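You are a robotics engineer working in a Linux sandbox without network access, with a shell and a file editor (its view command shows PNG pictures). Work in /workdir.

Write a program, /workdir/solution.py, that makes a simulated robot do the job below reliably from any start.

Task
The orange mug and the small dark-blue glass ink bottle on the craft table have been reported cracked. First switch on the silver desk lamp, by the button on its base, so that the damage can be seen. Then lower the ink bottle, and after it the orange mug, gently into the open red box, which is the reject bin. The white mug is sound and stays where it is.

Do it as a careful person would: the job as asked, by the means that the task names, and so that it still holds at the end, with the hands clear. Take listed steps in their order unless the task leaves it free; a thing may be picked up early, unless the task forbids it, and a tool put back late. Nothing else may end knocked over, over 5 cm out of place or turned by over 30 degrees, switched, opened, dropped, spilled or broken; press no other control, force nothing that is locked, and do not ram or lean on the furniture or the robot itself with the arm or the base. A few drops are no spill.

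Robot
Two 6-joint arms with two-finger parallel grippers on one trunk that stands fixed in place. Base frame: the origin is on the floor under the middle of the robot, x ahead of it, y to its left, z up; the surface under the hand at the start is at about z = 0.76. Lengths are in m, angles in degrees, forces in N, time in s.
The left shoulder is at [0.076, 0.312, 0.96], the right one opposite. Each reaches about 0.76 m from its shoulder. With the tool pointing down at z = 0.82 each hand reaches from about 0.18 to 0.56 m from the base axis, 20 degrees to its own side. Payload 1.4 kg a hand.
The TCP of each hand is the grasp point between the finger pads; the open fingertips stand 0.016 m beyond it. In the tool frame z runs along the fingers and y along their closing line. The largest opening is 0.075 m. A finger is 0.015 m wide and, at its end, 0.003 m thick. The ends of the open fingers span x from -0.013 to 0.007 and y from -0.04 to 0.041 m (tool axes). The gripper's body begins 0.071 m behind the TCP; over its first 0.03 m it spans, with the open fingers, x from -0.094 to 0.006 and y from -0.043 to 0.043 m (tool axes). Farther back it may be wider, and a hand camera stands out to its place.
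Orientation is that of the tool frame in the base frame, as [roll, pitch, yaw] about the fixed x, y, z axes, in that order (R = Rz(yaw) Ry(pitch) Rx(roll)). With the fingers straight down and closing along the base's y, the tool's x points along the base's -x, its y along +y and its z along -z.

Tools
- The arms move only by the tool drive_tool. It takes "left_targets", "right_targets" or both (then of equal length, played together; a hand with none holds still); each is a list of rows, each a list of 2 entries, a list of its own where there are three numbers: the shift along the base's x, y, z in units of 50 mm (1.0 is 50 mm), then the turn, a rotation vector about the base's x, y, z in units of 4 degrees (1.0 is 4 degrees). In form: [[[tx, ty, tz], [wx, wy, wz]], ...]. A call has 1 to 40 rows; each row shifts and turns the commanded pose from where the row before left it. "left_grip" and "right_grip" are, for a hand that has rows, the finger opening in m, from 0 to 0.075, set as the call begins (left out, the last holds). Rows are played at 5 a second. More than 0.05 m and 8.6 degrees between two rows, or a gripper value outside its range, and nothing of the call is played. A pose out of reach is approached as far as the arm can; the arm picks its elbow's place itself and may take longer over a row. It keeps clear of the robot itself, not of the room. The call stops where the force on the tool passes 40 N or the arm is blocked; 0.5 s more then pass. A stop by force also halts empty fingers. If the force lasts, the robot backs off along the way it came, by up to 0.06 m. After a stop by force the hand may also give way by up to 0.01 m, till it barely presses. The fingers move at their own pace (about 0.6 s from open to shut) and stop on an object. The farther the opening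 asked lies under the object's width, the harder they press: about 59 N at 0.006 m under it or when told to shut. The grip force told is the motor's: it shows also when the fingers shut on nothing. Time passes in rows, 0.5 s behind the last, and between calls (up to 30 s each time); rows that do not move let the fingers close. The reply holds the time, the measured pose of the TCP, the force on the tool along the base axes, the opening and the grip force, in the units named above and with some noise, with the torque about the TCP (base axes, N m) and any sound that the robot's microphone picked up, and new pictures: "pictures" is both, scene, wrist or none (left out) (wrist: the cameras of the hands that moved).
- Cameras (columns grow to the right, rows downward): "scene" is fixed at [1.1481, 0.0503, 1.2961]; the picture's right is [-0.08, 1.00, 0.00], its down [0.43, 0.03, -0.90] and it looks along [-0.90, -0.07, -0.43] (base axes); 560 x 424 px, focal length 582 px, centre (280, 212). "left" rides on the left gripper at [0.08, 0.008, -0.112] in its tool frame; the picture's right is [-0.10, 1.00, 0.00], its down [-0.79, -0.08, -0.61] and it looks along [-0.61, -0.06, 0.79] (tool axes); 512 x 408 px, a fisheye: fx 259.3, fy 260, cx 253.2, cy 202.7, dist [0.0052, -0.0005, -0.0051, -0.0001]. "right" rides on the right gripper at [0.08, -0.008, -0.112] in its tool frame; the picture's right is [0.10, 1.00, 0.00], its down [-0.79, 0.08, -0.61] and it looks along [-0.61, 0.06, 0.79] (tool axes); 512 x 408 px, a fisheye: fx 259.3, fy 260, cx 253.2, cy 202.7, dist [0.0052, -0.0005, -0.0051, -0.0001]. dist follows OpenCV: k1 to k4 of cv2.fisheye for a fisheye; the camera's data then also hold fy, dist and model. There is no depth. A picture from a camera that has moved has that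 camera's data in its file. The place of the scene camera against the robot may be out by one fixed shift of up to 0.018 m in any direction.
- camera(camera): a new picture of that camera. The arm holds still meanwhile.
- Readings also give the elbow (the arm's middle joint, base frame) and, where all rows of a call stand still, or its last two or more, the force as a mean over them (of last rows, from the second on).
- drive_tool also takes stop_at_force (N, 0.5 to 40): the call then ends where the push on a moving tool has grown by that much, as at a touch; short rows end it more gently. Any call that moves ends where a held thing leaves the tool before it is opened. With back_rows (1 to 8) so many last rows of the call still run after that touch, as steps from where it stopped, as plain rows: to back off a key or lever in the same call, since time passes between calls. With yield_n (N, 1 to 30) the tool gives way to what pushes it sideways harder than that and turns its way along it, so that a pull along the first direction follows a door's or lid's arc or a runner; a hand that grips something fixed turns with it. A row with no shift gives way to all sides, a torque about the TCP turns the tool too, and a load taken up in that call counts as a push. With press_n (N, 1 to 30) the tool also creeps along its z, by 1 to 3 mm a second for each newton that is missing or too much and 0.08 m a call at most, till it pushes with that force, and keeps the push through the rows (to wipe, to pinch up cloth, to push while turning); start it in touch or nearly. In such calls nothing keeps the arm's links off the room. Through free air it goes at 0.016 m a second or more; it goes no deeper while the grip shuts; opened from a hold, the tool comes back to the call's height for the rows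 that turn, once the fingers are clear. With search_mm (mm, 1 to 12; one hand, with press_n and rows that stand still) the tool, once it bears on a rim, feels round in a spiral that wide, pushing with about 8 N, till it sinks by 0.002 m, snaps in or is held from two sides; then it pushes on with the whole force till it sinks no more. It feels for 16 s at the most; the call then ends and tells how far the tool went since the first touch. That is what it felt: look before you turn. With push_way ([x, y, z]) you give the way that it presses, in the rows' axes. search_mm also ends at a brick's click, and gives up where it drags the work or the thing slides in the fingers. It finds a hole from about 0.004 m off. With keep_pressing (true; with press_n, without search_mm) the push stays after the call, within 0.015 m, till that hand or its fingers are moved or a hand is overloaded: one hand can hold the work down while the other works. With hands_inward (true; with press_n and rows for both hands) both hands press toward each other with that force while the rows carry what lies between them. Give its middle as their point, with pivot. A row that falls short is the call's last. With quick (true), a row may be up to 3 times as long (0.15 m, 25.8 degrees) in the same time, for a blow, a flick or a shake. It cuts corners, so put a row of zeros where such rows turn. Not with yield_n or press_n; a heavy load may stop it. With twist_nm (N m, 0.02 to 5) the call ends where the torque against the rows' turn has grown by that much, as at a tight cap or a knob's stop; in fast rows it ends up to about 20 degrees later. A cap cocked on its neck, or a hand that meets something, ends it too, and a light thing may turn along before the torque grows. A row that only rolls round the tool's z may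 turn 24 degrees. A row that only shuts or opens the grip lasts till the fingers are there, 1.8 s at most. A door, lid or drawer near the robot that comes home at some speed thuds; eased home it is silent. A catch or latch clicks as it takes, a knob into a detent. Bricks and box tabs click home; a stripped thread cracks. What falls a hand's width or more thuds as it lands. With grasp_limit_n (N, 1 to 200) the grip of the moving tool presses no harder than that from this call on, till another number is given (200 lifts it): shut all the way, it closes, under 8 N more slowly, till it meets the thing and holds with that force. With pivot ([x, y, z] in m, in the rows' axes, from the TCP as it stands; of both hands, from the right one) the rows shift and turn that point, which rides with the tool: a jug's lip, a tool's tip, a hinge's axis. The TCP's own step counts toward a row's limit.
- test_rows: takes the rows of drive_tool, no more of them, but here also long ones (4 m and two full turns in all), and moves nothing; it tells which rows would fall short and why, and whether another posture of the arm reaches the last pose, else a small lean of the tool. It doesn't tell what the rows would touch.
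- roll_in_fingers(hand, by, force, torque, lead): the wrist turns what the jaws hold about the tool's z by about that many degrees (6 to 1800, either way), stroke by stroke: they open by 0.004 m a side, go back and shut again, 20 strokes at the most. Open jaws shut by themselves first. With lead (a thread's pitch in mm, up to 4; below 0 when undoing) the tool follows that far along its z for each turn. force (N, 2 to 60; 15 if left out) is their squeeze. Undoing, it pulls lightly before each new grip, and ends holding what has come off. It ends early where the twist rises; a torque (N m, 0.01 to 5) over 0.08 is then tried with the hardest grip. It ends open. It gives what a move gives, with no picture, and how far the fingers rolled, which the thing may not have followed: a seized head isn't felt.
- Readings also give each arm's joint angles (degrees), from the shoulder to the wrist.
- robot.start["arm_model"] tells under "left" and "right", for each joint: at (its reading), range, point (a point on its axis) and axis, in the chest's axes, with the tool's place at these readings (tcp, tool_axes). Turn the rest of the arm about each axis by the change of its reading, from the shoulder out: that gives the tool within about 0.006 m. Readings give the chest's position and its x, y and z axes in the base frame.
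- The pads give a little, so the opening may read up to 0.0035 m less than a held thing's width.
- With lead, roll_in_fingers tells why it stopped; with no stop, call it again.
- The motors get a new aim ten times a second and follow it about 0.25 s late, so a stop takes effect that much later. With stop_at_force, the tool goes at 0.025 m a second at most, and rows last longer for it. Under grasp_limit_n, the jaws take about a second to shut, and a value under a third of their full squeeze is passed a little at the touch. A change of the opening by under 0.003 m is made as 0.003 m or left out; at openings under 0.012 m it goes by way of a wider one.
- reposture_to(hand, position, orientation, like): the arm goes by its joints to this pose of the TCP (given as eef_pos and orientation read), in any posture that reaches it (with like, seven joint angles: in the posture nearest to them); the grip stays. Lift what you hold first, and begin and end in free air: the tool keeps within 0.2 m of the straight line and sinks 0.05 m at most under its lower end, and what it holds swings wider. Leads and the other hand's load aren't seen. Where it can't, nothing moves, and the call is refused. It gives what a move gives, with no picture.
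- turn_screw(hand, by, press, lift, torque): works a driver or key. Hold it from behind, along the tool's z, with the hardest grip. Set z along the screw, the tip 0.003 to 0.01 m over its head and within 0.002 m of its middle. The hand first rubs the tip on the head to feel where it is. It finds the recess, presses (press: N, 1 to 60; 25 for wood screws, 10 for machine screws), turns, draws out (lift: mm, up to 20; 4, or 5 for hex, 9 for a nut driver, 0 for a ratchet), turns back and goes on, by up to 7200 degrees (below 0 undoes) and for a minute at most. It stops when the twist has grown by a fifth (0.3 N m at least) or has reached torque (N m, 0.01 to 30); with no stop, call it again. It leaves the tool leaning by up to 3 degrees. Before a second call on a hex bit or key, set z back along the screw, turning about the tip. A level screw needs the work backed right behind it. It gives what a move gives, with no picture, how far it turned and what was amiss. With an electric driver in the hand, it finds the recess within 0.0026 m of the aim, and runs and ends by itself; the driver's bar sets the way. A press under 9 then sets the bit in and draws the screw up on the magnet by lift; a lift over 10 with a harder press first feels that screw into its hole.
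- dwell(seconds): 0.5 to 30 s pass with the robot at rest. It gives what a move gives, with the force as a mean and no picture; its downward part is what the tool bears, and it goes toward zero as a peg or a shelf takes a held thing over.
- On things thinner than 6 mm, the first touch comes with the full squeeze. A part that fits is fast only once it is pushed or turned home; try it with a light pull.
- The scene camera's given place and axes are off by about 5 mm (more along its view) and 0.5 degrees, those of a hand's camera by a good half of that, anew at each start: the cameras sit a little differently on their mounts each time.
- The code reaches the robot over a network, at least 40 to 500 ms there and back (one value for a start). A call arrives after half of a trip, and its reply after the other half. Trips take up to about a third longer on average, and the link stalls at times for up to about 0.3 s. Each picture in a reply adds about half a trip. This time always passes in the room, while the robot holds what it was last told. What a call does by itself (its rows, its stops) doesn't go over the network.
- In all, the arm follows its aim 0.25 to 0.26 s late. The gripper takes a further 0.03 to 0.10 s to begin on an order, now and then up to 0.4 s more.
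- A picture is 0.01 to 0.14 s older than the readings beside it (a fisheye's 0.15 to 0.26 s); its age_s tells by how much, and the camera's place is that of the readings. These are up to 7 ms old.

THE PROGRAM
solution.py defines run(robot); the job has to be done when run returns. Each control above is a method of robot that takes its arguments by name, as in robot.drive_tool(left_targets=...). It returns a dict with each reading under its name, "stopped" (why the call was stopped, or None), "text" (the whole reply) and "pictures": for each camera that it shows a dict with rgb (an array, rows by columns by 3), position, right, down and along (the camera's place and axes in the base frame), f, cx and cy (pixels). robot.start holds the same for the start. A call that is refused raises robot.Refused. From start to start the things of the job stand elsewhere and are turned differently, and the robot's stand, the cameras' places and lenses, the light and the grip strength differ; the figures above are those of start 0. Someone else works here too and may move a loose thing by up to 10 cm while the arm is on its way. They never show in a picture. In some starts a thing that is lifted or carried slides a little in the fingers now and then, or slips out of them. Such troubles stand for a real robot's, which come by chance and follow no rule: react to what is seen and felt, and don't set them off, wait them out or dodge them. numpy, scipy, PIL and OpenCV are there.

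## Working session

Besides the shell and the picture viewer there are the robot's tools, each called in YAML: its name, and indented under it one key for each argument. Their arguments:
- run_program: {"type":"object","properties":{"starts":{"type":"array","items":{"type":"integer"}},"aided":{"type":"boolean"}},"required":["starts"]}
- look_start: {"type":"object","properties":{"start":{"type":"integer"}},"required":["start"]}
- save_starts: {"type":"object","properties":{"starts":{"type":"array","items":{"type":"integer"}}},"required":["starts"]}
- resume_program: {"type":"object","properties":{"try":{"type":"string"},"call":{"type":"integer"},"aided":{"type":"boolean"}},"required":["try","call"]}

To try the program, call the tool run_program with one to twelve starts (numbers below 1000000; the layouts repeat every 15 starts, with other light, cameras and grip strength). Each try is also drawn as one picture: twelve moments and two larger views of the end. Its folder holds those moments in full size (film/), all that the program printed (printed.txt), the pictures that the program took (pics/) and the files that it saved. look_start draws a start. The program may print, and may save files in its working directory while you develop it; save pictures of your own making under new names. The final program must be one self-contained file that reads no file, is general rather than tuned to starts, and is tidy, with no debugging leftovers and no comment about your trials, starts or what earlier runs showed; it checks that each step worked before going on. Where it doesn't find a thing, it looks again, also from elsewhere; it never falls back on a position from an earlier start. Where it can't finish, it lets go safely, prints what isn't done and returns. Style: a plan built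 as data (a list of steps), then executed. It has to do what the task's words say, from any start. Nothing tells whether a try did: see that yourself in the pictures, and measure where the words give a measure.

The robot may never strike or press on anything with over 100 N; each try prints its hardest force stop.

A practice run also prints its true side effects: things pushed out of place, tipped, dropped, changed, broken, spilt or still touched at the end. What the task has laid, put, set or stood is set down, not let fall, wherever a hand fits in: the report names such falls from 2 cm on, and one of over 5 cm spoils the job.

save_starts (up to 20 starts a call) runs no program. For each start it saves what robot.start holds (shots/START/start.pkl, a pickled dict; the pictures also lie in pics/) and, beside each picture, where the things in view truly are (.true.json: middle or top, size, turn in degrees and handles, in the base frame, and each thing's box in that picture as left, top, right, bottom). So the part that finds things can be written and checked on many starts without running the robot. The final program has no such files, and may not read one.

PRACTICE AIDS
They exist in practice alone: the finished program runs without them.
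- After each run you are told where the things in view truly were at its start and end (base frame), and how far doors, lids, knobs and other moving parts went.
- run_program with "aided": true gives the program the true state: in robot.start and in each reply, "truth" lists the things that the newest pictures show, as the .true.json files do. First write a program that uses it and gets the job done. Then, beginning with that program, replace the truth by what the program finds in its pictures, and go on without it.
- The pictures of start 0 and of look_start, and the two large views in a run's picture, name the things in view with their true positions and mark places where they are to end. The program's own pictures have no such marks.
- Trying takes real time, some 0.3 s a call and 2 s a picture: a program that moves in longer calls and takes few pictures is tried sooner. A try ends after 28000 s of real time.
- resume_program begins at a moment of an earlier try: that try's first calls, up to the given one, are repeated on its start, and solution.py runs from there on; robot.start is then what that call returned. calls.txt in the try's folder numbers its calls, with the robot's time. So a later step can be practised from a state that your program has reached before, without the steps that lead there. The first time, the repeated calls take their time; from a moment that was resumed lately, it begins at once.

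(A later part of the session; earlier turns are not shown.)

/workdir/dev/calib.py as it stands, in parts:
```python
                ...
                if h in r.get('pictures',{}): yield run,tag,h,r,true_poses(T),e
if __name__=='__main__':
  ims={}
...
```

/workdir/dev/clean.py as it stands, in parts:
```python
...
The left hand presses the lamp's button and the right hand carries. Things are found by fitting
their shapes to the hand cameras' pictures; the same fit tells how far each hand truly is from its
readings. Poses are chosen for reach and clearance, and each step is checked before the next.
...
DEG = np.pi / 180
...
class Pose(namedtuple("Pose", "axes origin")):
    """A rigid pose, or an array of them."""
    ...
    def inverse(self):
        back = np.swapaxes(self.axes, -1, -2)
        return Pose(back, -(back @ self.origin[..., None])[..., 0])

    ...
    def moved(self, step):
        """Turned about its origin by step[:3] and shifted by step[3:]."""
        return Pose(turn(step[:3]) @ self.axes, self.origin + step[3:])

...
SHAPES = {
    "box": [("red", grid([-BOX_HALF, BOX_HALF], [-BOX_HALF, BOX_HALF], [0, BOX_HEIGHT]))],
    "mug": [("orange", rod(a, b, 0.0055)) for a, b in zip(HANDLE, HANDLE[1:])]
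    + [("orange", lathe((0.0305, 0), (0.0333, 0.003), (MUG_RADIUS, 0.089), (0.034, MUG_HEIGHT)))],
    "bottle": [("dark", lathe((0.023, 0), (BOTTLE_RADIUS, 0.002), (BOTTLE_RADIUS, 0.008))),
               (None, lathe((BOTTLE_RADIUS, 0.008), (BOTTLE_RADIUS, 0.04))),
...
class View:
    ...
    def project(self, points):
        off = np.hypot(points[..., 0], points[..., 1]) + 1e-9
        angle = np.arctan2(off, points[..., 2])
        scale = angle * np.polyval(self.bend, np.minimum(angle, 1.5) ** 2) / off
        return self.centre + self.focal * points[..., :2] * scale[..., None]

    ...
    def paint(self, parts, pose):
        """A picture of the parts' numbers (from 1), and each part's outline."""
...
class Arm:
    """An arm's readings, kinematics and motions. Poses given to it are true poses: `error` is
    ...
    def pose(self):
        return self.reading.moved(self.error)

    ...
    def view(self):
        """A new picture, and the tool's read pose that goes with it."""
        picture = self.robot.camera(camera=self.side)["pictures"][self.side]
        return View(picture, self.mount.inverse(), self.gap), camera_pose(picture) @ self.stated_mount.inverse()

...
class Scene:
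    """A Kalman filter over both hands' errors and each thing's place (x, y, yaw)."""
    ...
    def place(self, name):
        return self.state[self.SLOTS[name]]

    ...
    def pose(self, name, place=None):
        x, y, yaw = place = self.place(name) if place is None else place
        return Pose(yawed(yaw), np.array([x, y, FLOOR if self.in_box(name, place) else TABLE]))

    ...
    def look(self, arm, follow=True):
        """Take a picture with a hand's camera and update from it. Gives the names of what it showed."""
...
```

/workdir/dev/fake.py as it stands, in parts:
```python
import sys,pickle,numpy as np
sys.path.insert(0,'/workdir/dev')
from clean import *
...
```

```bash
cd /workdir && cut -c1-200 runs/010_start3/printed.txt | sed 's/gap 0.075 //; s/move<//'
```

```text
#3 t=2.2 r travel<lookout at [ 0.23  -0.192  1.051] off [ 0.  -2.5  1. ] F [1.5, 3.1, 3.0] q3 101 sag [0. 0. 0.]  
#4   LOOK r err [-4.3 -1.   0.1] [0. 1. 3.] bottle(17,10,-0) box(0,5,-3) 0.5s
#5 t=5.2 r travel<lookout at [ 0.33  -0.077  1.028] off [ 0.   3.  -1.7] F [-1.9, -1.8, -2.1] q3 91 sag [ 0.1  0.  -0.1]  
#6   LOOK r err [-5.3 -1.4  2.8] [3. 0. 2.] bottle(-1,11,0) box(1,8,1) mug(0,12,-89) 0.4s
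#7 t=8.5 l travel<lookout at [0.268 0.25  0.971] off [-1.6  0.1  1.3] F [2.6, 1.8, 2.2] q3 137 sag [0. 0. 0.]  
#8   LOOK l err [ 2.5 -0.5 -3.9] [-3.  6.  2.] bottle(5,2,-0) box(6,-0,0) lamp(3,6,1) mug(7,3,-122) 0.2s
Done: find the things on the table
      plan [0.4   0.236 0.8  ] heading -31 lean 40 room 20 0.0s
#9 t=10.6 l travel<home_in at [0.301 0.256 0.92 ] off [-0.7  1.6  0.3] gap 0.0 F [0.0, -1.6, 2.2] q3 146 sag [ 0.3 -0.  -0.2]  
#10   LOOK l err [ 2.4 -1.2 -3.8] [-0.  6.  2.] bottle(5,2,-0) box(6,-0,0) mug(7,3,-122) 0.2s
Trouble (switch on the desk lamp): the lamp is not where it was
#11 t=12.9 l travel<lookout at [0.271 0.249 0.97 ] off [ 0.7 -1.   0.5] gap 0.0 F [0.8, 1.2, -2.3] q3 137 sag [ 0.3  0.1 -0.4]  
#12   LOOK l err [ 2.5 -0.7 -3.9] [-4.  6.  1.] bottle(5,2,0) box(6,-0,0) lamp(3,6,1) mug(7,3,-120) 0.2s
      plan [0.4   0.236 0.8  ] heading -31 lean 40 room 20 0.0s
#13 t=15.3 l travel<home_in at [0.3   0.253 0.917] off [-1.7 -1.3 -2.8] gap 0.0 F [0.0, -0.9, 2.0] q3 146 sag [ 0.3  0.  -0.3]  
#14   LOOK l err [ 2.5 -1.3 -3.7] [-1.  6.  3.] bottle(5,2,0) box(6,-0,0) lamp(3,6,1) mug(7,3,-119) 0.3s
      plan [0.4   0.236 0.8  ] heading -31 lean 40 room 20 0.0s
#15 t=17.6 l travel<home_in at [0.38  0.241 0.858] off [ 0.3  0.8 -1.8] gap 0.0 F [-3.2, 0.7, 0.4] q3 142 sag [ 0.3 -0.  -0.3]  
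#16   LOOK l err [ 2.5 -1.5 -3.7] [1. 7. 2.] bottle(5,1,0) box(5,-0,0) lamp(4,6,1) mug(7,2,1) 0.3s
      plan [0.4   0.236 0.8  ] heading -31 lean 40 room 20 0.0s
#17 t=20.0 l settle<home_in at [0.4   0.235 0.824] off [-0.1 -0.7 -1.1] gap 0.0 F [-2.1, 1.9, 0.2] q3 141 sag [ 0.2 -0.  -0.2]  
#18   LOOK l err [ 2.6 -1.6 -3.7] [2. 7. 2.] bottle(5,2,0) lamp(4,5,1) 0.2s
      plan [0.4   0.235 0.8  ] heading -31 lean 40 room 20 0.0s
#20 t=22.1 l settle<press at [0.398 0.236 0.806] off [-2.5  0.2 -1.9] gap 0.0 F [-0.6, -0.1, 1.3] q3 143 sag [ 0.1 -0.1 -0.1]  
#21 t=23.4 l settle<press at [0.403 0.235 0.809] off [ 3.  -0.8  1.7] gap 0.0 F [-1.4, 0.3, 0.5] q3 142 sag [ 0.1 -0.2 -0.1]  
#22 t=24.8 l settle<press at [0.399 0.237 0.807] off [-0.7  1.4 -1. ] gap 0.0 F [2.2, -1.0, -0.7] q3 143 sag [ 0.1 -0.  -0.1]  
#23 t=26.4 l press<switch_on_lamp at [0.399 0.236 0.801] off [-0.7  0.1  1.3] gap 0.0 F [-3.6, 1.6, 5.0] q3 143 sag [ 0.1 -0.2 -0.1]   heard: click
#24 t=27.6 l push<press<switch_on_lamp at [0.4   0.236 0.801]  gap 0.0 F [-2.2, 0.4, 0.8] q3 143 sag [ 0.1 -0.2 -0.1]  
#25 t=29.4 l switch_on_lamp<run at [0.402 0.234 0.825] off [ 1.3 -0.5  0.7] gap 0.0 F [-0.4, 1.4, -2.9] q3 141 sag [ 0.1 -0.2 -0.1]  
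glow 200.28229 233.30005 True
#27 t=32.5 l rise<park_left at [0.404 0.233 0.91 ] off [ 2.  -1.3  0.1] gap 0.0 F [-0.2, 0.9, -1.9] q3 130 sag [ 0.1 -0.2 -0. ]  
#28 t=35.8 l travel<park_left at [0.259 0.399 0.979] off [-1.5 -0.9 -1.1] gap 0.0 F [-1.2, -2.7, -1.8] q3 120 sag [-0.  -0.1  0. ]  
Done: switch on the desk lamp
      plan [0.372 0.057 0.793] heading 52 lean 10 room 28 0.0s
#29 t=38.7 r travel<home_in at [0.344 0.028 0.899] off [-1.8  0.8  0.3] F [-1.8, -2.0, -1.3] q3 78 sag [-0.   0.1 -0.1]  
#30   LOOK r err [-5.4 -2.2  3.1] [13. -5. -1.] bottle(5,2,-0) box(6,1,0) mug(6,3,1) 0.2s
      plan [0.372 0.058 0.793] heading 52 lean 10 room 28 0.0s
#31 t=41.4 r settle<home_in at [0.372 0.061 0.855] off [0.4 3.2 2.2] F [-4.4, -4.5, -0.6] q3 67 sag [-0.   0.1 -0.1]  
#32   LOOK r err [-5.2 -2.3  3.1] [13. -5. -3.] bottle(6,2,0) mug(6,3,2) 0.3s
      plan [0.372 0.058 0.793] heading 52 lean 10 room 27 0.0s
#33 t=44.5 r settle<take at [0.367 0.055 0.79 ] off [-5.7 -2.6 -2.8] F [-2.6, -1.7, 0.3] q3 75 sag [0.1 0.1 0. ]  
#34 t=45.9 r settle<take at [0.372 0.056 0.793] off [-0.1 -1.7  0.2] F [-2.4, -2.7, 0.6] q3 74 sag [ 0.2 -0.3  0.1]  
#35   LOOK r err [-5.2 -2.6  3.2] [11. -4. -3.] bottle(6,2,0) mug(6,3,2) 0.3s
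#36 t=48.6 r grip<_g<take at [0.371 0.058 0.795]  gap 0.0506 F [1.9, 2.9, 1.8] q3 73 sag [ 0.2 -0.3  0. ]  
#37 t=52.2 r rise<take at [0.371 0.057 0.9  ] off [-0.1 -0.4 -4.8] gap 0.0506 F [-2.0, -1.3, -3.6] q3 56 sag [ 0.2 -0.3  0. ] foot 104.8 
#38   LOOK r err [-5.1 -2.4  3.5] [11. -4. -3.] HELD bottle [ 6.  1. -0.] tilt 1/1.0 in tool [ 0.  0. 36.] box(6,2,1) mug(6,3,2) 0.3s
      plan [ 0.32  -0.166  0.799] heading 4 lean 10 room 16 0.4s
#39 t=57.4 r travel<home_in at [ 0.29  -0.182  0.919] off [-3.  -2.1 -0.1] gap 0.0506 F [2.4, 2.4, -0.6] q3 120 sag [-0.7  0.3 -0.4] foot 123.8 
#40   LOOK r err [-5.5 -0.9  4. ] [ 8. -5.  1.] HELD bottle [3. 1. 3.] tilt 2/2.0 in tool [ 0.  0. 36.] box(7,1,1) mug(6,4,2) 0.3s
      plan [ 0.319 -0.18   0.799] heading 4 lean 10 room 16 0.4s
#41 t=60.3 r settle<home_in at [ 0.323 -0.179  0.894] off [ 3.4  0.7 -0.2] gap 0.0506 F [-1.6, -0.7, -1.1] q3 120 sag [-0.3 -0.1 -0.5] foot 98.5 
#42   LOOK r err [-5.3 -0.3  3.8] [ 8. -4.  1.] HELD bottle [4. 3. 3.] tilt 2/0.0 in tool [ 2.  1. 35.] box(7,1,1) mug(6,4,1) 0.3s
      plan [ 0.32  -0.181  0.798] heading 4 lean 12 room 16 0.3s
#43 t=63.9 r settle<lower_into_box at [ 0.318 -0.179  0.816] off [-1.9  1.4 -0. ] gap 0.0506 F [0.8, -0.2, 0.9] q3 132 sag [-0.3 -0.1 -0.2] foot 21.8 
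#44   LOOK r err [-5.  -0.2  3.8] [10. -7.  1.] box(7,1,1) mug(-2,10,-10) 0.8s
#45 t=67.0 r set_down<lower_into_box at [ 0.319 -0.182  0.801] off [-0.7 -0.5  2.4] gap 0.0506 F [-0.4, 0.0, 4.7] q3 133 sag [-0.3 -0.1 -0.3] foot 6.4 
#46 t=68.4 r push<set_down<lower_into_box at [ 0.319 -0.183  0.801]  gap 0.0506 F [0.5, -0.5, 5.9] q3 133 sag [ 0.2 -0.3  0. ] foot 6.2 
#47 t=69.7 r push<set_down<lower_into_box at [ 0.319 -0.182  0.801]  gap 0.0506 F [0.2, -0.9, 0.4] q3 133 sag [ 0.2 -0.3  0. ] foot 6.8 
      TRUE before release box [ 354. -178.  760.] tilt 0.0 mug [488.   4. 760.] tilt 0.0 bottle [ 320. -182.  765.] tilt 2.0
#49 t=71.6 r grip<_g<set_down at [ 0.319 -0.183  0.802]  gap 0.0626 F [0.8, -0.7, 0.0] q3 133 sag [ 0.2 -0.3  0. ]  
      TRUE after box [ 354. -178.  760.] tilt 0.0 mug [488.   4. 760.] tilt 0.0 bottle [ 321. -183.  764.] tilt 0.0
#51 t=75.1 r rise<set_down at [ 0.32  -0.183  0.911] off [0.3 0.  0.9] gap 0.0626 F [-0.8, -0.7, -3.0] q3 118 sag [ 0.2 -0.3  0. ]  
#52 t=77.1 r travel<inspect_box at [ 0.324 -0.192  0.981] off [0.  0.3 1.3] gap 0.0745 F [0.0, 1.4, -1.6] q3 106 sag [ 0.1 -0.1 -0.1]  
#53   LOOK r err [-5.1 -0.2  3.8] [ 8. -5.  2.] box(7,1,1) mug(7,5,-39) 0.2s
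#54 t=80.4 r travel<inspect_box at [ 0.361 -0.178  0.98 ] off [ 0.4 -1.4 -0.2] gap 0.0745 F [-4.1, -1.3, -1.3] q3 97 sag [ 0.1 -0.1 -0.1]  
#55   LOOK r err [-4.9 -0.3  3.7] [11. -4.  2.] box(6,1,1) mug(6,5,-38) 0.3s
#56 t=85.4 r travel<inspect_box at [ 0.361 -0.176  0.98 ] off [ 0.3  0.7 -0.1] gap 0.0745 F [-1.0, 0.2, -1.1] q3 97 sag [ 0.1 -0.1 -0.1]  
#57   LOOK r err [-5.2  0.4  3.8] [ 8. -2.  1.] box(7,1,1) mug(6,3,-37) 0.3s
#58 t=88.8 r travel<inspect_box at [ 0.398 -0.162  0.981] off [ 0.3 -0.5  0.9] gap 0.0745 F [-4.6, -1.8, -2.0] q3 86 sag [ 0.1 -0.1 -0.2]  
#59   LOOK r err [-5.1  0.3  3.8] [11. -3.  2.] bottle(3,-1,-0) box(8,1,1) mug(5,4,-37) 0.3s
Done: lower the ink bottle into the red box
      plan [ 0.504 -0.02   0.835] heading 34 lean 20 room 21 0.1s
#60 t=91.6 r travel<home_in at [ 0.471 -0.04   0.928] off [1.  1.4 2.4] gap 0.0376 F [-3.6, -2.7, -1.5] q3 72 sag [ 0.1  0.  -0.2]  
#61   LOOK r err [-5.   0.1  3.4] [11. -1. -4.] box(8,2,1) mug(5,4,-36) 0.3s
      plan [ 0.503 -0.021  0.835] heading 34 lean 20 room 21 0.1s
#62 t=94.4 r settle<home_in at [ 0.504 -0.02   0.882] off [1.3 1.  1.6] gap 0.0376 F [-4.8, -1.7, -1.4] q3 62 sag [ 0.1  0.  -0.1]  
#63   LOOK r err [-4.8 -0.4  3.4] [10. -2. -2.] bottle(332,297,0) 0.5s
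Trouble (lower the orange mug into the red box): the mug is not where it was
#64 t=96.8 r rise<recover at [ 0.505 -0.02   0.915] off [ 1.2 -0.5  5.1] gap 0.0376 F [-3.2, 0.1, -2.5] q3 56 sag [ 0.2 -0.  -0.1]  
#65 t=100.6 r travel<lookout at [ 0.23  -0.191  1.047] off [ 0.2 -1.3 -3. ] gap 0.0376 F [1.4, 2.0, 0.3] q3 103 sag [ 0.2  0.2 -0.3]  
#66   LOOK r err [-5.  -0.5  3.6] [10. -8.  4.] box(7,2,0) mug(8,5,-70) 0.2s
      plan [0.473 0.028 0.835] heading 34 lean 20 room 21 0.0s
#67 t=104.6 r travel<home_in at [0.443 0.005 0.925] off [ 0.7  1.8 -0.4] gap 0.0376 F [-4.9, -4.1, -1.3] q3 68 sag [ 0.1  0.1 -0.3]  
#68   LOOK r err [-4.8 -0.4  3.3] [13. -5. -3.] box(7,2,1) mug(5,2,1) 0.2s
      plan [ 0.503 -0.022  0.835] heading 34 lean 20 room 29 0.0s
#69 t=106.8 r travel<home_in at [ 0.468 -0.043  0.92 ] off [-1.2  0.7 -5.6] gap 0.0376 F [4.6, 2.8, 1.3] q3 70 sag [-0.   0.3 -0.3]  
#70   LOOK r err [-4.7 -0.3  3.5] [10. -1. -4.] box(7,1,1) mug(6,3,1) 0.2s
      plan [ 0.504 -0.022  0.835] heading 34 lean 20 room 29 0.0s
#71 t=109.5 r settle<home_in at [ 0.506 -0.021  0.883] off [2.1 1.  2.5] gap 0.0376 F [-6.0, -2.7, -0.9] q3 60 sag [-0.2  0.3 -0.3]  
#72   LOOK r err [-4.7 -0.3  3.5] [10. -1. -4.] 0.4s
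Trouble (lower the orange mug into the red box): the mug is not where it was
#73 t=111.8 r rise<recover at [ 0.506 -0.021  0.91 ] off [ 0.1 -0.7  0.5] gap 0.0376 F [-5.9, -2.8, -0.6] q3 54 sag [-0.1  0.2 -0.2]  
#74 t=115.6 r travel<lookout at [ 0.233 -0.19   1.055] off [2.6 0.4 4.9] gap 0.0376 F [2.0, 1.4, 1.6] q3 101 sag [-0.1  0.2 -0.2]  
#75   LOOK r err [-5.1 -0.3  4.1] [ 11. -10.   4.] bottle(335,295,0) box(6,2,1) mug(4,7,-60) 0.2s
      plan [0.469 0.03  0.835] heading 34 lean 20 room 20 0.0s
#76 t=119.5 r travel<home_in at [0.438 0.007 0.927] off [-0.3  1.3  2. ] gap 0.0376 F [-4.7, -4.6, -1.5] q3 70 sag [-0.1  0.2 -0.2]  
#77   LOOK r err [-5.1 -0.7  3.8] [10. -3. -4.] box(7,2,1) mug(2,5,-62) 0.2s
      plan [0.468 0.028 0.835] heading 34 lean 20 room 20 0.0s
#78 t=122.2 r settle<home_in at [0.471 0.031 0.882] off [3.2 3.1 1.7] gap 0.0376 F [-4.6, -4.7, -1.8] q3 60 sag [-0.   0.3 -0.2]  
#79 t=123.6 r settle<home_in at [0.464 0.026 0.874] off [-4.1 -2.2 -6.1] gap 0.0376 F [-5.0, -4.0, -0.3] q3 61 sag [-0.1  0.3 -0. ]  
#80 t=125.0 r settle<home_in at [0.469 0.029 0.88 ] off [1.2 0.9 0.2] gap 0.0376 F [-0.9, -0.6, -1.2] q3 60 sag [-0.1  0.1 -0.1]  
#81   LOOK r err [-5.3 -0.9  3.4] [ 7.  1. -5.] mug(3,4,-62) 0.4s
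      plan [0.469 0.028 0.835] heading 34 lean 20 room 20 0.0s
#82 t=127.9 r settle<take at [0.467 0.028 0.835] off [-1.6  0.6 -0.5] gap 0.0376 F [-1.2, 1.0, 1.0] q3 67 sag [-0.1  0.2 -0. ]  
#83   LOOK r err [-5.4 -0.5  3.3] [ 7.  0. -4.] mug(3,4,-62) 0.4s
#84 t=130.6 r grip<_g<take at [0.467 0.029 0.835]  gap 0.0063 F [0.6, 1.2, 1.0] q3 67 sag [-0.   0.   0.1]  
#85 t=134.0 r rise<take at [0.464 0.026 0.935] off [ -3.   -2.6 -10.5] gap 0.0063 F [-7.2, -4.4, -5.5] q3 42 sag [-0.   0.   0.1] foot 97.9 
#86   LOOK r err [-5.4 -0.5  3.3] [ 7.  0. -4.] 0.2s
hold not seen
      plan [ 0.335 -0.136  0.839] heading 24 lean 20 room 20 0.3s
#87 t=138.6 r travel<home_in at [ 0.305 -0.151  0.958] off [-4.1  0.2 -1.5] gap 0.0063 F [1.7, 3.5, -0.5] q3 117 sag [-1.2  0.2 -0.9] foot 121.9 
#88   LOOK r err [-5.4 -0.8  3.3] [ 8. -4.  0.] box(6,3,1) HELD mug [2. 1. 5.] tilt 3/2.0 in tool [ 23. -35.  70.] 0.2s
      plan [ 0.313 -0.159  0.839] heading 24 lean 22 room 16 0.4s
#89 t=140.8 r travel<home_in at [ 0.285 -0.174  0.959] off [-2.1 -0.4  0.4] gap 0.0063 F [1.8, 1.3, -0.9] q3 124 sag [-0.9 -0.2 -0.9] foot 124.2 
#90   LOOK r err [-5.5 -0.7  3.1] [ 8. -5. -0.] box(6,3,1) HELD mug [4. 3. 5.] tilt 1/1.0 in tool [ 22. -34.  70.] 0.2s
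      plan [ 0.314 -0.173  0.839] heading 24 lean 20 room 18 0.3s
#91 t=143.4 r settle<home_in at [ 0.314 -0.171  0.934] off [0.1 2.  0.5] gap 0.0063 F [-3.0, -0.3, -2.1] q3 124 sag [-0.8 -0.2 -1. ] foot 99.4 
#92   LOOK r err [-5.4 -0.6  3. ] [ 8. -4. -0.] box(6,3,1) HELD mug [4. 2. 4.] tilt 1/0.0 in tool [ 23. -35.  70.] 0.2s
      plan [ 0.313 -0.166  0.839] heading 24 lean 22 room 17 0.4s
#93 t=145.4 r settle<home_in at [ 0.312 -0.167  0.933] off [-1.  -0.4 -0.6] gap 0.0063 F [3.9, 0.3, -1.5] q3 124 sag [-0.7 -0.2 -1. ] foot 98.4 
#94   LOOK r err [-5.4 -0.6  3. ] [ 8. -5. -1.] box(6,3,1) HELD mug [4. 4. 4.] tilt 1/1.0 in tool [ 23. -35.  70.] 0.2s
      plan [ 0.314 -0.165  0.839] heading 24 lean 21 room 17 0.3s
#95 t=148.3 r settle<lower_into_box at [ 0.317 -0.163  0.913] off [ 3.1  2.9 56.3] gap 0.0065 F [-0.6, -0.6, 5.7] q3 130 sag [-0.7 -0.3 -1. ] foot 76.3 stopped in row 9 (right hand): the force on
#96   LOOK r err [-5.3 -0.6  3. ] [ 8. -5. -0.] box(6,3,1) 0.2s
#97 t=151.6 r set_down<lower_into_box at [ 0.314 -0.164  0.914] off [-2.8 -2.  72.7] gap 0.0065 F [-1.0, -0.1, 4.9] q3 132 sag [-0.7 -0.3 -1. ] foot 76.2 stopped in row 13 (right hand): the force
#98 t=153.2 r push<set_down<lower_into_box at [ 0.314 -0.165  0.913]  gap 0.0065 F [-0.4, -0.6, 11.5] q3 132 sag [-0.   0.   0.1] foot 75.5 
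Trouble (lower the orange mug into the red box): something is in the way of the mug
#99 t=155.7 r rise<recover at [ 0.313 -0.165  0.952] off [-1.5  0.1 -7.9] gap 0.0065 F [0.0, 0.3, -4.1] q3 124 sag [-0.7 -0.3 -1. ] foot 114.7 
#100 t=158.5 r travel<lookout at [ 0.229 -0.189  1.046] off [-1.2  1.3 -4.4] gap 0.0065 F [0.5, -1.6, -5.2] q3 105 sag [-0.8 -0.7 -0.7] foot 207.9 
#101   LOOK r err [-5.3 -0.7  3.2] [ 9. -5.  0.] box(6,3,0) HELD mug [-5.  3.  8.] tilt 12/13.0 in tool [ 32. -35.  65.] 0.2s
      plan [ 0.316 -0.171  0.838] heading 23 lean 27 room 18 0.4s
#102 t=161.7 r travel<home_in at [ 0.289 -0.183  0.951] off [ 0.1  1.3 -6.6] gap 0.0065 F [-0.7, 0.7, -0.5] q3 130 sag [-0.4 -1.2 -0.2] foot 116.9 
#103   LOOK r err [-5.4 -0.7  3. ] [ 7. -5. -1.] box(6,3,1) HELD mug [2. 2. 5.] tilt 1/2.0 in tool [ 32. -35.  65.] 0.2s
      plan [ 0.315 -0.172  0.838] heading 24 lean 27 room 18 0.4s
#104 t=164.4 r settle<home_in at [ 0.314 -0.173  0.928] off [-1.2 -1.  -4.8] gap 0.0065 F [-2.3, -0.6, -3.6] q3 130 sag [-0.7 -1.4  0.1] foot 93.8 
#105 t=165.8 r settle<home_in at [ 0.315 -0.175  0.929] off [-0.3 -3.  -3.3] gap 0.0065 F [0.3, 0.4, -4.9] q3 130 sag [-0.8 -1.5  0.1] foot 95.5 
#106 t=167.2 r settle<home_in at [ 0.314 -0.171  0.93 ] off [-1.6  0.3 -2.5] gap 0.0065 F [0.0, -0.7, -5.3] q3 130 sag [-0.9 -1.6  0.1] foot 95.9 
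#107   LOOK r err [-5.2 -0.6  3. ] [ 7. -6. -2.] box(6,3,1) HELD mug [2. 3. 3.] tilt 1/1.0 in tool [ 32. -35.  64.] 0.2s
      plan [ 0.315 -0.172  0.838] heading 24 lean 28 room 18 0.4s
#108 t=169.9 r settle<lower_into_box at [ 0.32  -0.172  0.912] off [ 5.4  0.1 56.5] gap 0.0067 F [-2.6, -0.6, 4.4] q3 135 sag [-1.  -1.6  0.1] foot 77.5 stopped in row 9 (right hand): the force o
#109   LOOK r err [-5.2 -0.5  2.9] [ 7. -5. -2.] box(6,3,1) 0.1s
#110 t=175.2 r set_down<lower_into_box at [ 0.322 -0.17   0.842] off [2.5 1.3 3. ] gap 0.0067 F [-3.4, -1.6, 7.0] q3 146 sag [-1.  -1.6  0.1] foot 7.1 
#111 t=177.2 r push<set_down<lower_into_box at [ 0.322 -0.17   0.84 ]  gap 0.0067 F [-5.1, -1.8, 13.1] q3 146 sag [-0.   0.   0.1] foot 6.0 
#112 t=178.8 r push<set_down<lower_into_box at [ 0.322 -0.169  0.841]  gap 0.0067 F [-4.6, -2.3, 8.8] q3 146 sag [-0.   0.   0.1] foot 6.3 
      TRUE before release box [ 331. -178.  760.] tilt 0.0 mug [ 332. -200.  764.] tilt 1.0 bottle [ 274. -183.  764.] tilt 0.0
#114 t=180.8 r grip<_g<set_down at [ 0.324 -0.169  0.837]  gap 0.0227 F [0.1, -0.5, 2.6] q3 146 sag [-0.   0.   0.1]  
      TRUE after box [ 331. -178.  760.] tilt 0.0 mug [ 331. -201.  764.] tilt 0.0 bottle [ 274. -183.  764.] tilt 0.0
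#116 t=183.8 r rise<set_down at [ 0.325 -0.168  0.903] off [ 1.   0.6 -6.6] gap 0.0227 F [0.2, -1.0, -2.7] q3 135 sag [-0.   0.   0.1]  
#117 t=185.7 r travel<inspect_box at [ 0.321 -0.191  0.975] off [-1.6 -0.3 -4.8] gap 0.0748 F [-3.7, 0.2, -1.9] q3 106 sag [-0.3 -0.1  0.4]  
#118   LOOK r err [-5.  -0.6  2.9] [ 6. -5.  2.] box(7,0,-0) mug(9,-0,2) TRULYMOVED box [-23.   0.] -1deg TRULYMOVED bottle [-50.  -2.] -13deg 0.3s
Done: lower the orange mug into the red box
#119 t=188.3 r travel<lookout at [ 0.228 -0.193  1.048] off [-1.9 -2.6 -2. ] gap 0.0748 F [1.3, -0.8, -2.0] q3 104 sag [-0.3 -0.4  0.6]  
#120   LOOK r err [-5.  -1.   2.1] [ 7. -8.  2.] box(7,1,-1) mug(9,0,2) 0.2s
Done: take the hands clear
```

View /workdir/runs/010_start3/film.png

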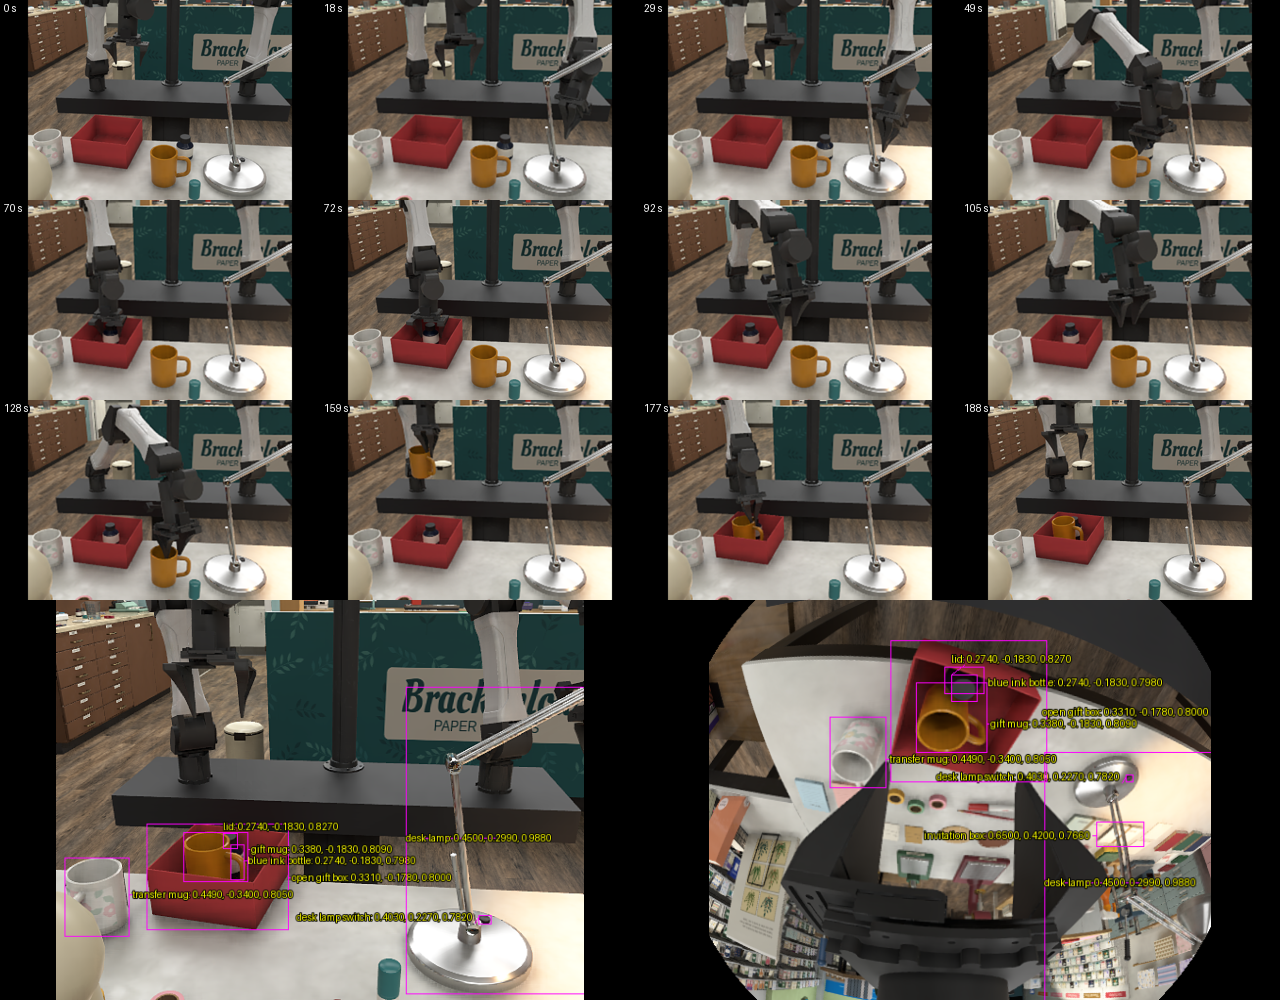

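```bash
cd /workdir && cat > dev/replay.py <<'EOF'
import sys, pickle, glob, copy, os, numpy as np, cv2
sys.path.insert(0, '/workdir/dev')
from clean import *
import clean
class Cam:
    def __init__(s, pic, side): s.p = {'pictures': {side: pic}}
    def camera(s, camera): return s.p
def load(path):
    d = pickle.load(open(path, 'rb')); run = os.path.dirname(path)
    files = [f for f in sorted(glob.glob(run + '/pics/*.png')) if not os.path.basename(f).startswith('000_')]
    f = files[d['cam'] - 1]; assert d['arm']['side'] in f, (f, path)
    pic = dict(d['pic'], rgb=cv2.imread(f)[..., ::-1].copy())
    sc = Scene(); sc.__dict__.update(d['scene'])
    arm = Arm.__new__(Arm); arm.__dict__.update({a: Pose(*b) if isinstance(b, tuple) and len(b) == 2 else b for a, b in d['arm'].items()})
    arm.robot = Cam(pic, arm.side)
    return sc, arm, d
def errors(sc, seen, P, arm):
    out = {}
    for n in sorted(seen):
        if n != arm.held and n in P:
            e = sc.place(n) - P[n][:3]; per = {"box": np.pi / 2, "bottle": 1e-9}.get(n, 2 * np.pi)
            out[n] = (round(e[0] * 1000), round(e[1] * 1000), round(((e[2] + per / 2) % per - per / 2) / DEG))
        else: out[n] = 'held' if n == arm.held else '?'
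    return out
def overlay(sc, arm, view, reading, seen):
    im = view.rgb.astype(np.uint8)[..., ::-1].copy(); cam = reading.moved(arm.error) @ arm.mount
    for n in SHAPES:
        if n == arm.held: pose = arm.mount.inverse() @ arm.hold
        elif n in sc.known: pose = cam.inverse() @ sc.pose(n)
        else: continue
        for o in view.paint(SHAPES[n], pose)[1]:
            for p in view.project(o)[::2]: cv2.circle(im, tuple(np.round(np.clip(p, -9, 999)).astype(int)), 0, (0, 255, 0) if n in seen else (255, 0, 255), -1)
    m = np.zeros_like(im); m[:] = 200
    for k, c in (('spot', (150, 220, 150)), ('dark', (40, 40, 40)), ('blue', (255, 0, 0)), ('red', (0, 0, 220)), ('orange', (0, 165, 255))):
        if k in view.masks: m[view.masks[k] > 0.5] = c
    m[view.blind] = m[view.blind] // 2 + 100
    return im, m
if __name__ == '__main__':
    tiles = []; masks = '-n' not in sys.argv
    for a in [a for a in sys.argv[1:] if a[0] != '-']:
        r, ks = a.split(':')
        for k in ks.split(','):
            path = glob.glob(f'/workdir/runs/{r}/look{int(k):03d}.pkl')[0]
            sc, arm, d = load(path); seen = sc.look(arm, **d['k']); print(r, k, errors(sc, seen, d['truth'], arm))
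            im, m = overlay(sc, arm, *arm.view(), seen); cv2.putText(im, f'{r} {k}', (5, 400), 0, 0.45, (0, 255, 255))
            tiles += [im, m] if masks else [im]
    cols = 4 if masks else 3
    tiles += [tiles[0] * 0] * (-len(tiles) % cols)
    cv2.imwrite('/workdir/dev/g.png', np.vstack([np.hstack(tiles[i:i + cols]) for i in range(0, len(tiles), cols)]))
EOF
python3 dev/replay.py 010_start0:15 010_start3:10,53,59,63,66,81,86
```

```text
010_start0 15 {'bottle': (7, -4, 0), 'box': (7, -6, 0), 'mug': (6, -4, 126)}
010_start3 10 {'bottle': (5, 2, 0), 'box': (6, 0, 0), 'mug': (7, 3, -122)}
010_start3 53 {'box': (7, 1, 1), 'mug': (7, 5, -39)}
010_start3 59 {'bottle': (3, -1, 0), 'box': (8, 1, 1), 'mug': (5, 4, -37)}
010_start3 63 {'bottle': (332, 297, 0)}
010_start3 66 {'box': (7, 2, 0), 'mug': (8, 5, -70)}
010_start3 81 {'mug': (3, 4, -62)}
010_start3 86 {}
```

View /workdir/dev/g.png

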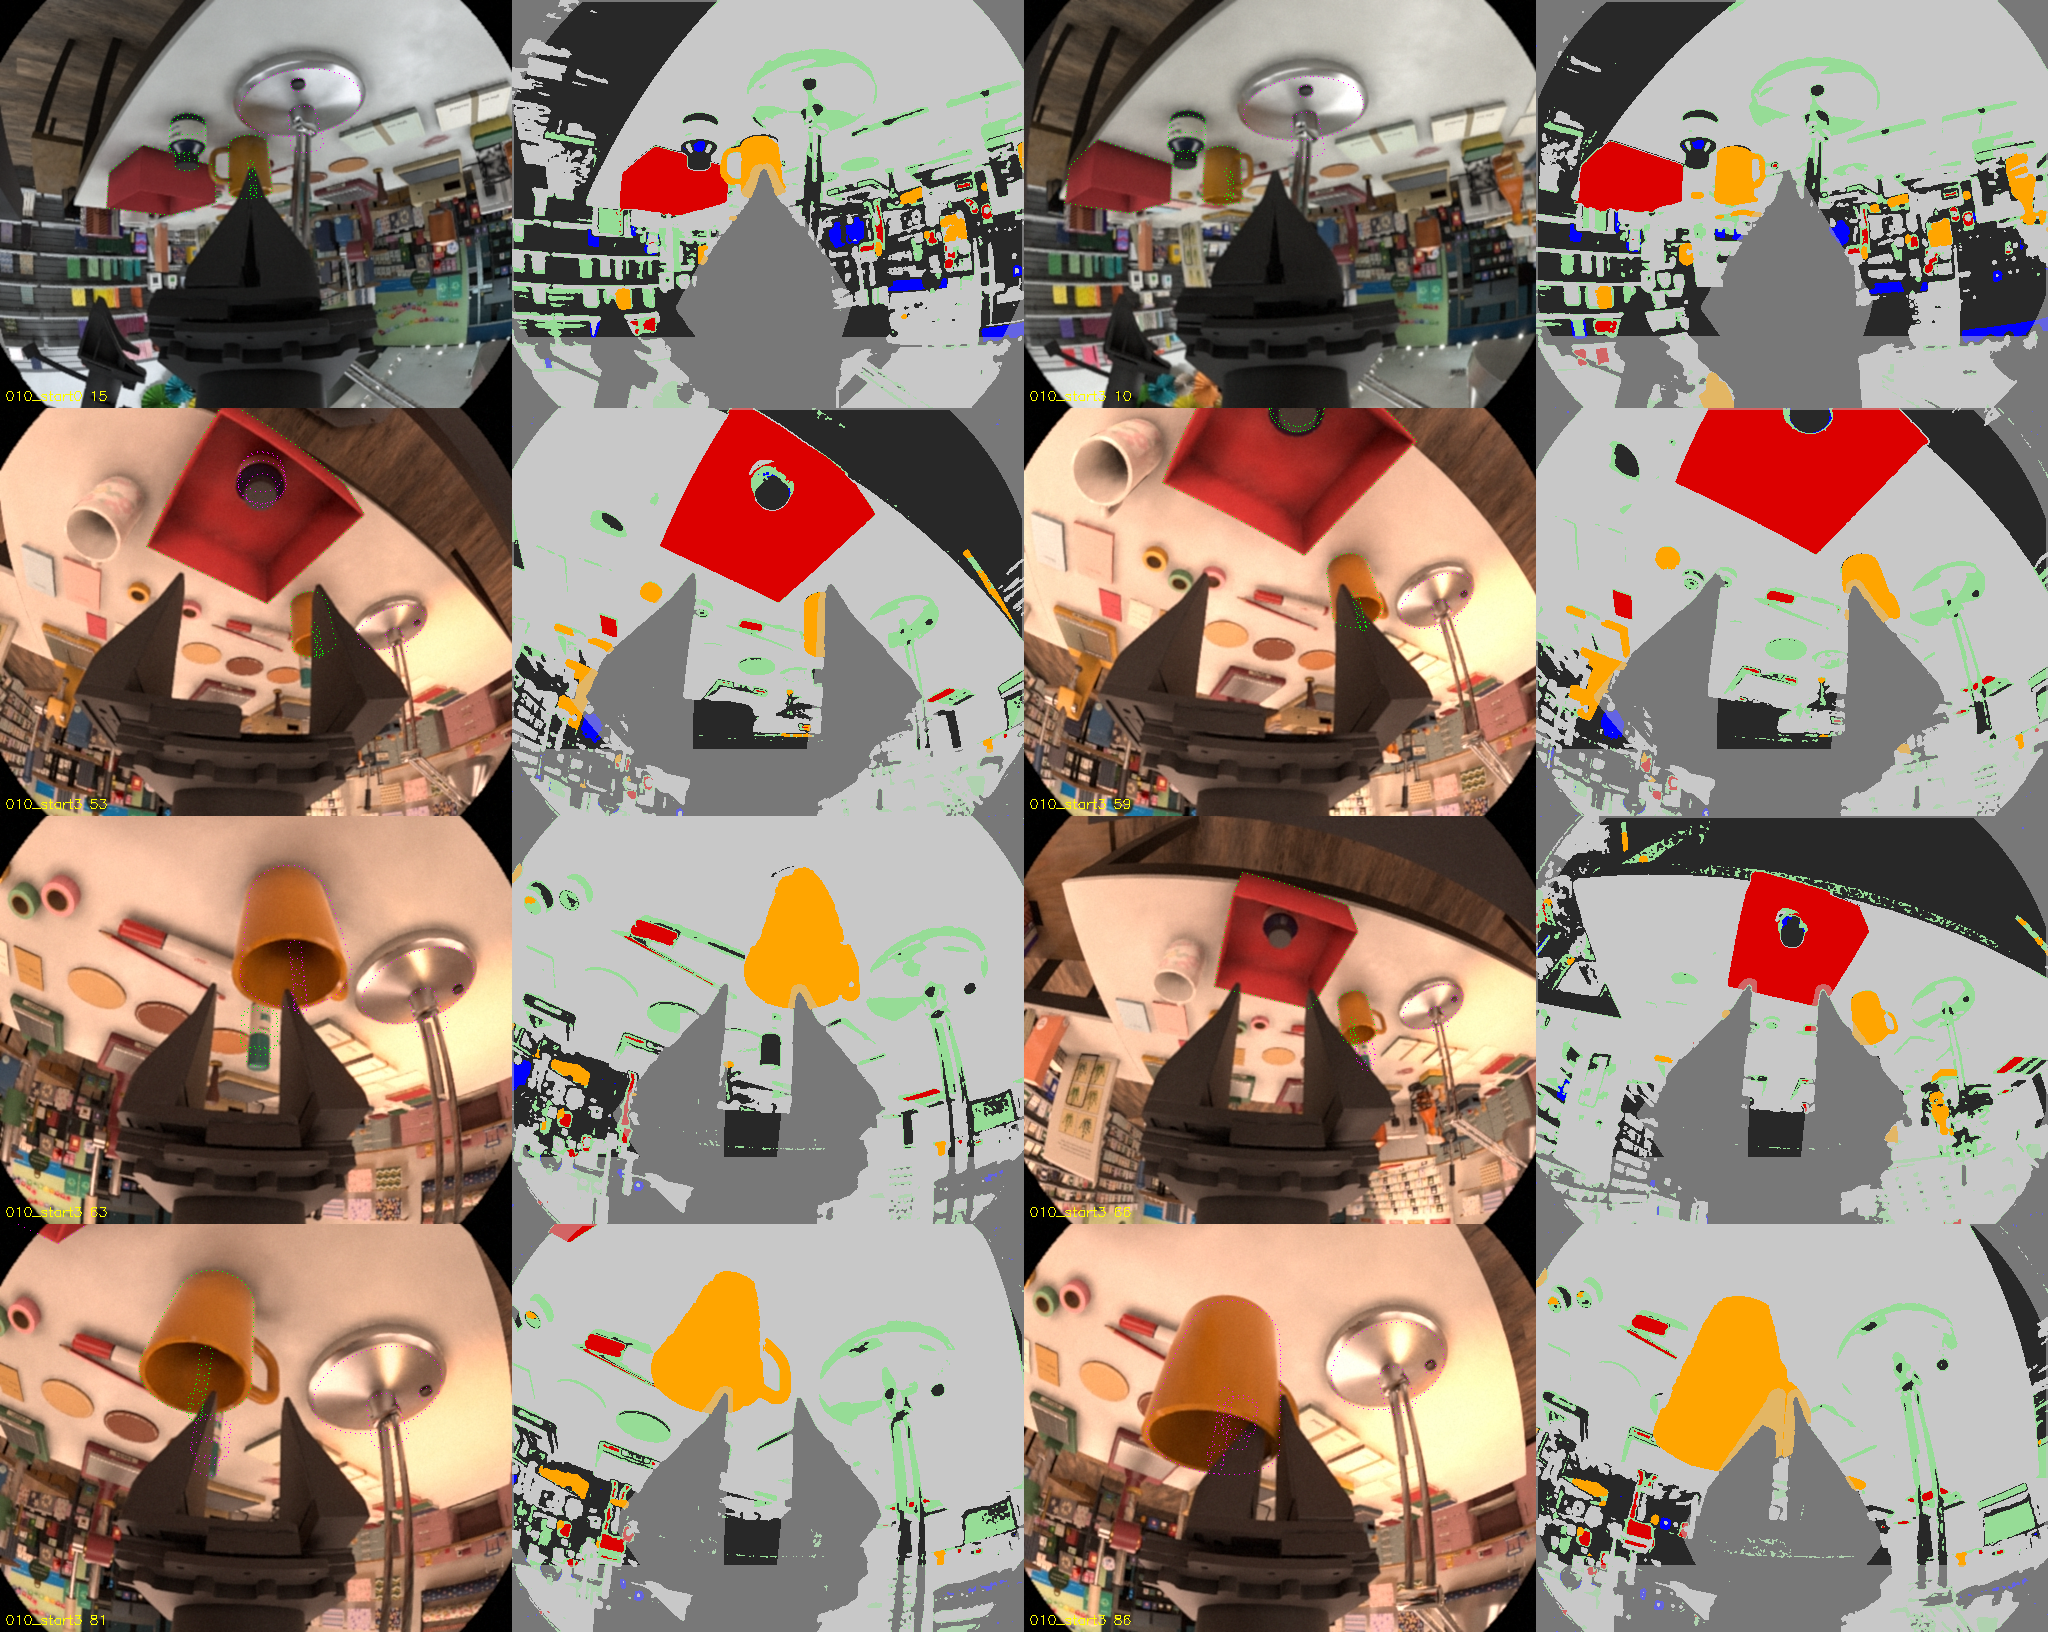

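```bash
cd /workdir && cat > dev/t1.py <<'EOF'
from replay import *
np.set_printoptions(linewidth=220, precision=2, suppress=True)
def prof(r, k, row, c0, c1, step=4):
    sc, arm, d = load(f'/workdir/runs/{r}/look{k:03d}.pkl'); v, _ = arm.view()
    w = np.median(cv2.GaussianBlur(v.rgb, (0, 0), 0.7) / (v.colour + 1e-9), axis=(0, 1)); print(r, k, 'white', w)
    L = np.log(v.colour[row, c0:c1:step] + 0.03)
    print(' rgb', *[str(x) for x in v.rgb[row, c0:c1:step * 2].astype(int)]); print(' red', L[:, 0] - L[:, 1]); print(' yel', L[:, 1] - L[:, 2]); print(' grey', v.grey[row, c0:c1:step])
prof('010_start3', 63, 85, 235, 340)
prof('010_start3', 86, 130, 130, 270, 5)
prof('010_start3', 53, 75, 225, 295, 3)
for k in (4, 6, 30, 32, 35, 38, 40, 42, 44, 53, 59, 61, 63, 66, 81, 83, 86, 88, 96):
    sc, arm, d = load(f'/workdir/runs/010_start3/look{k:03d}.pkl'); v, _ = arm.view()
    w = np.median(cv2.GaussianBlur(v.rgb, (0, 0), 0.7) / (v.colour + 1e-9), axis=(0, 1)); f = np.median(v.rgb[300:330, 150:360].reshape(-1, 3), axis=0)
    print(k, w.round(0), np.log(w[:2] / w[1:]), 'hand', f)
EOF
cd dev && python3 t1.py
```

```text
010_start3 63 white [246. 194. 162.]
 rgb [209 164 138] [206 152 122] [187 109  65] [181  99  52] [175  94  41] [179  94  38] [181  94  33] [189 100  36] [191 101  39] [193 105  40] [201 112  49] [220 136  78] [181 141 116] [185 143 118]
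 red [0.01 0.01 0.07 0.21 0.29 0.32 0.35 0.36 0.37 0.38 0.39 0.37 0.39 0.38 0.38 0.36 0.38 0.36 0.35 0.32 0.33 0.29 0.23 0.1  0.02 0.03 0.02]
 yel [-0.01 -0.01  0.04  0.22  0.32  0.39  0.44  0.53  0.59  0.64  0.68  0.7   0.76  0.74  0.78  0.77  0.75  0.7   0.71  0.63  0.59  0.46  0.34  0.12  0.02  0.    0.01]
 grey [0.85 0.8  0.79 0.64 0.57 0.55 0.52 0.5  0.48 0.48 0.48 0.49 0.48 0.5  0.5  0.51 0.51 0.53 0.53 0.56 0.57 0.63 0.7  0.77 0.71 0.74 0.75]
010_start3 86 white [255. 211. 174.]
 rgb [193  92  76] [181 133 112] [197 112  61] [180  94  37] [178  90  24] [178  86  12] [181  91  19] [186  99  31] [185  95  32] [186  97  33] [193 104  40] [202 115  52] [229 145  96] [254 202 170]
 red [0.51 0.67 0.13 0.31 0.36 0.38 0.42 0.44 0.47 0.51 0.5  0.49 0.47 0.47 0.43 0.43 0.45 0.43 0.43 0.42 0.41 0.39 0.36 0.32 0.24 0.03 0.04 0.01]
 yel [ 0.    0.08 -0.01  0.21  0.38  0.46  0.64  0.74  1.03  1.34  1.47  1.51  1.23  1.04  0.89  0.8   0.83  0.78  0.77  0.75  0.7   0.59  0.55  0.4   0.21 -0.01 -0.02 -0.02]
 grey [0.54 0.33 0.64 0.64 0.55 0.51 0.47 0.45 0.42 0.39 0.39 0.39 0.42 0.44 0.45 0.46 0.46 0.47 0.47 0.48 0.49 0.52 0.55 0.61 0.73 0.98 0.98 0.99]
010_start3 53 white [245. 194. 162.]
 rgb [157  43  38] [154  44  39] [48 14 21] [31 13 26] [46 22 18] [71 54 48] [72 54 49] [63 44 38] [47 24 24] [31 12 23] [101  32  29] [119  36  30]
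 red [0.97 0.9  0.93 0.78 0.74 0.42 0.45 0.49 0.36 0.14 0.05 0.06 0.05 0.06 0.12 0.28 0.39 0.55 0.52 0.75 0.82 0.94 0.89 0.97]
 yel [-0.06 -0.02 -0.04 -0.03 -0.39 -0.55 -0.61 -0.32 -0.02 -0.01 -0.04 -0.04 -0.06 -0.05 -0.04 -0.01 -0.15 -0.57 -0.61 -0.46 -0.09  0.   -0.   -0.05]
 grey [0.37 0.38 0.36 0.35 0.15 0.13 0.12 0.12 0.15 0.22 0.27 0.28 0.29 0.27 0.24 0.17 0.15 0.1  0.11 0.11 0.25 0.28 0.28 0.27]
4 [251. 203. 171.] [0.21 0.17] hand [51. 38. 31.]
6 [243. 194. 164.] [0.23 0.17] hand [45. 33. 26.]
30 [250. 196. 164.] [0.24 0.18] hand [50. 33. 25.]
32 [238. 186. 156.] [0.25 0.18] hand [49. 32. 25.]
35 [203. 158. 132.] [0.25 0.18] hand [46. 30. 24.]
38 [254. 204. 168.] [0.22 0.19] hand [51. 34. 27.]
40 [240. 189. 158.] [0.24 0.18] hand [50. 38. 30.]
42 [237. 186. 155.] [0.24 0.18] hand [49. 36. 29.]
44 [231. 180. 150.] [0.25 0.18] hand [47. 33. 27.]
53 [245. 194. 162.] [0.23 0.18] hand [52. 38. 31.]
59 [255. 213. 177.] [0.18 0.19] hand [59. 44. 37.]
61 [232. 181. 152.] [0.25 0.17] hand [44. 30. 24.]
63 [246. 194. 162.] [0.24 0.18] hand [48. 33. 27.]
66 [253. 204. 170.] [0.22 0.18] hand [50. 37. 30.]
81 [236. 185. 155.] [0.24 0.18] hand [46.  32.5 26. ]
83 [248. 195. 164.] [0.24 0.17] hand [52. 37. 30.]
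86 [255. 211. 174.] [0.19 0.19] hand [52. 36. 29.]
88 [255. 211. 176.] [0.19 0.18] hand [49. 36. 29.]
96 [255. 212. 176.] [0.18 0.19] hand [48. 35. 28.]
```

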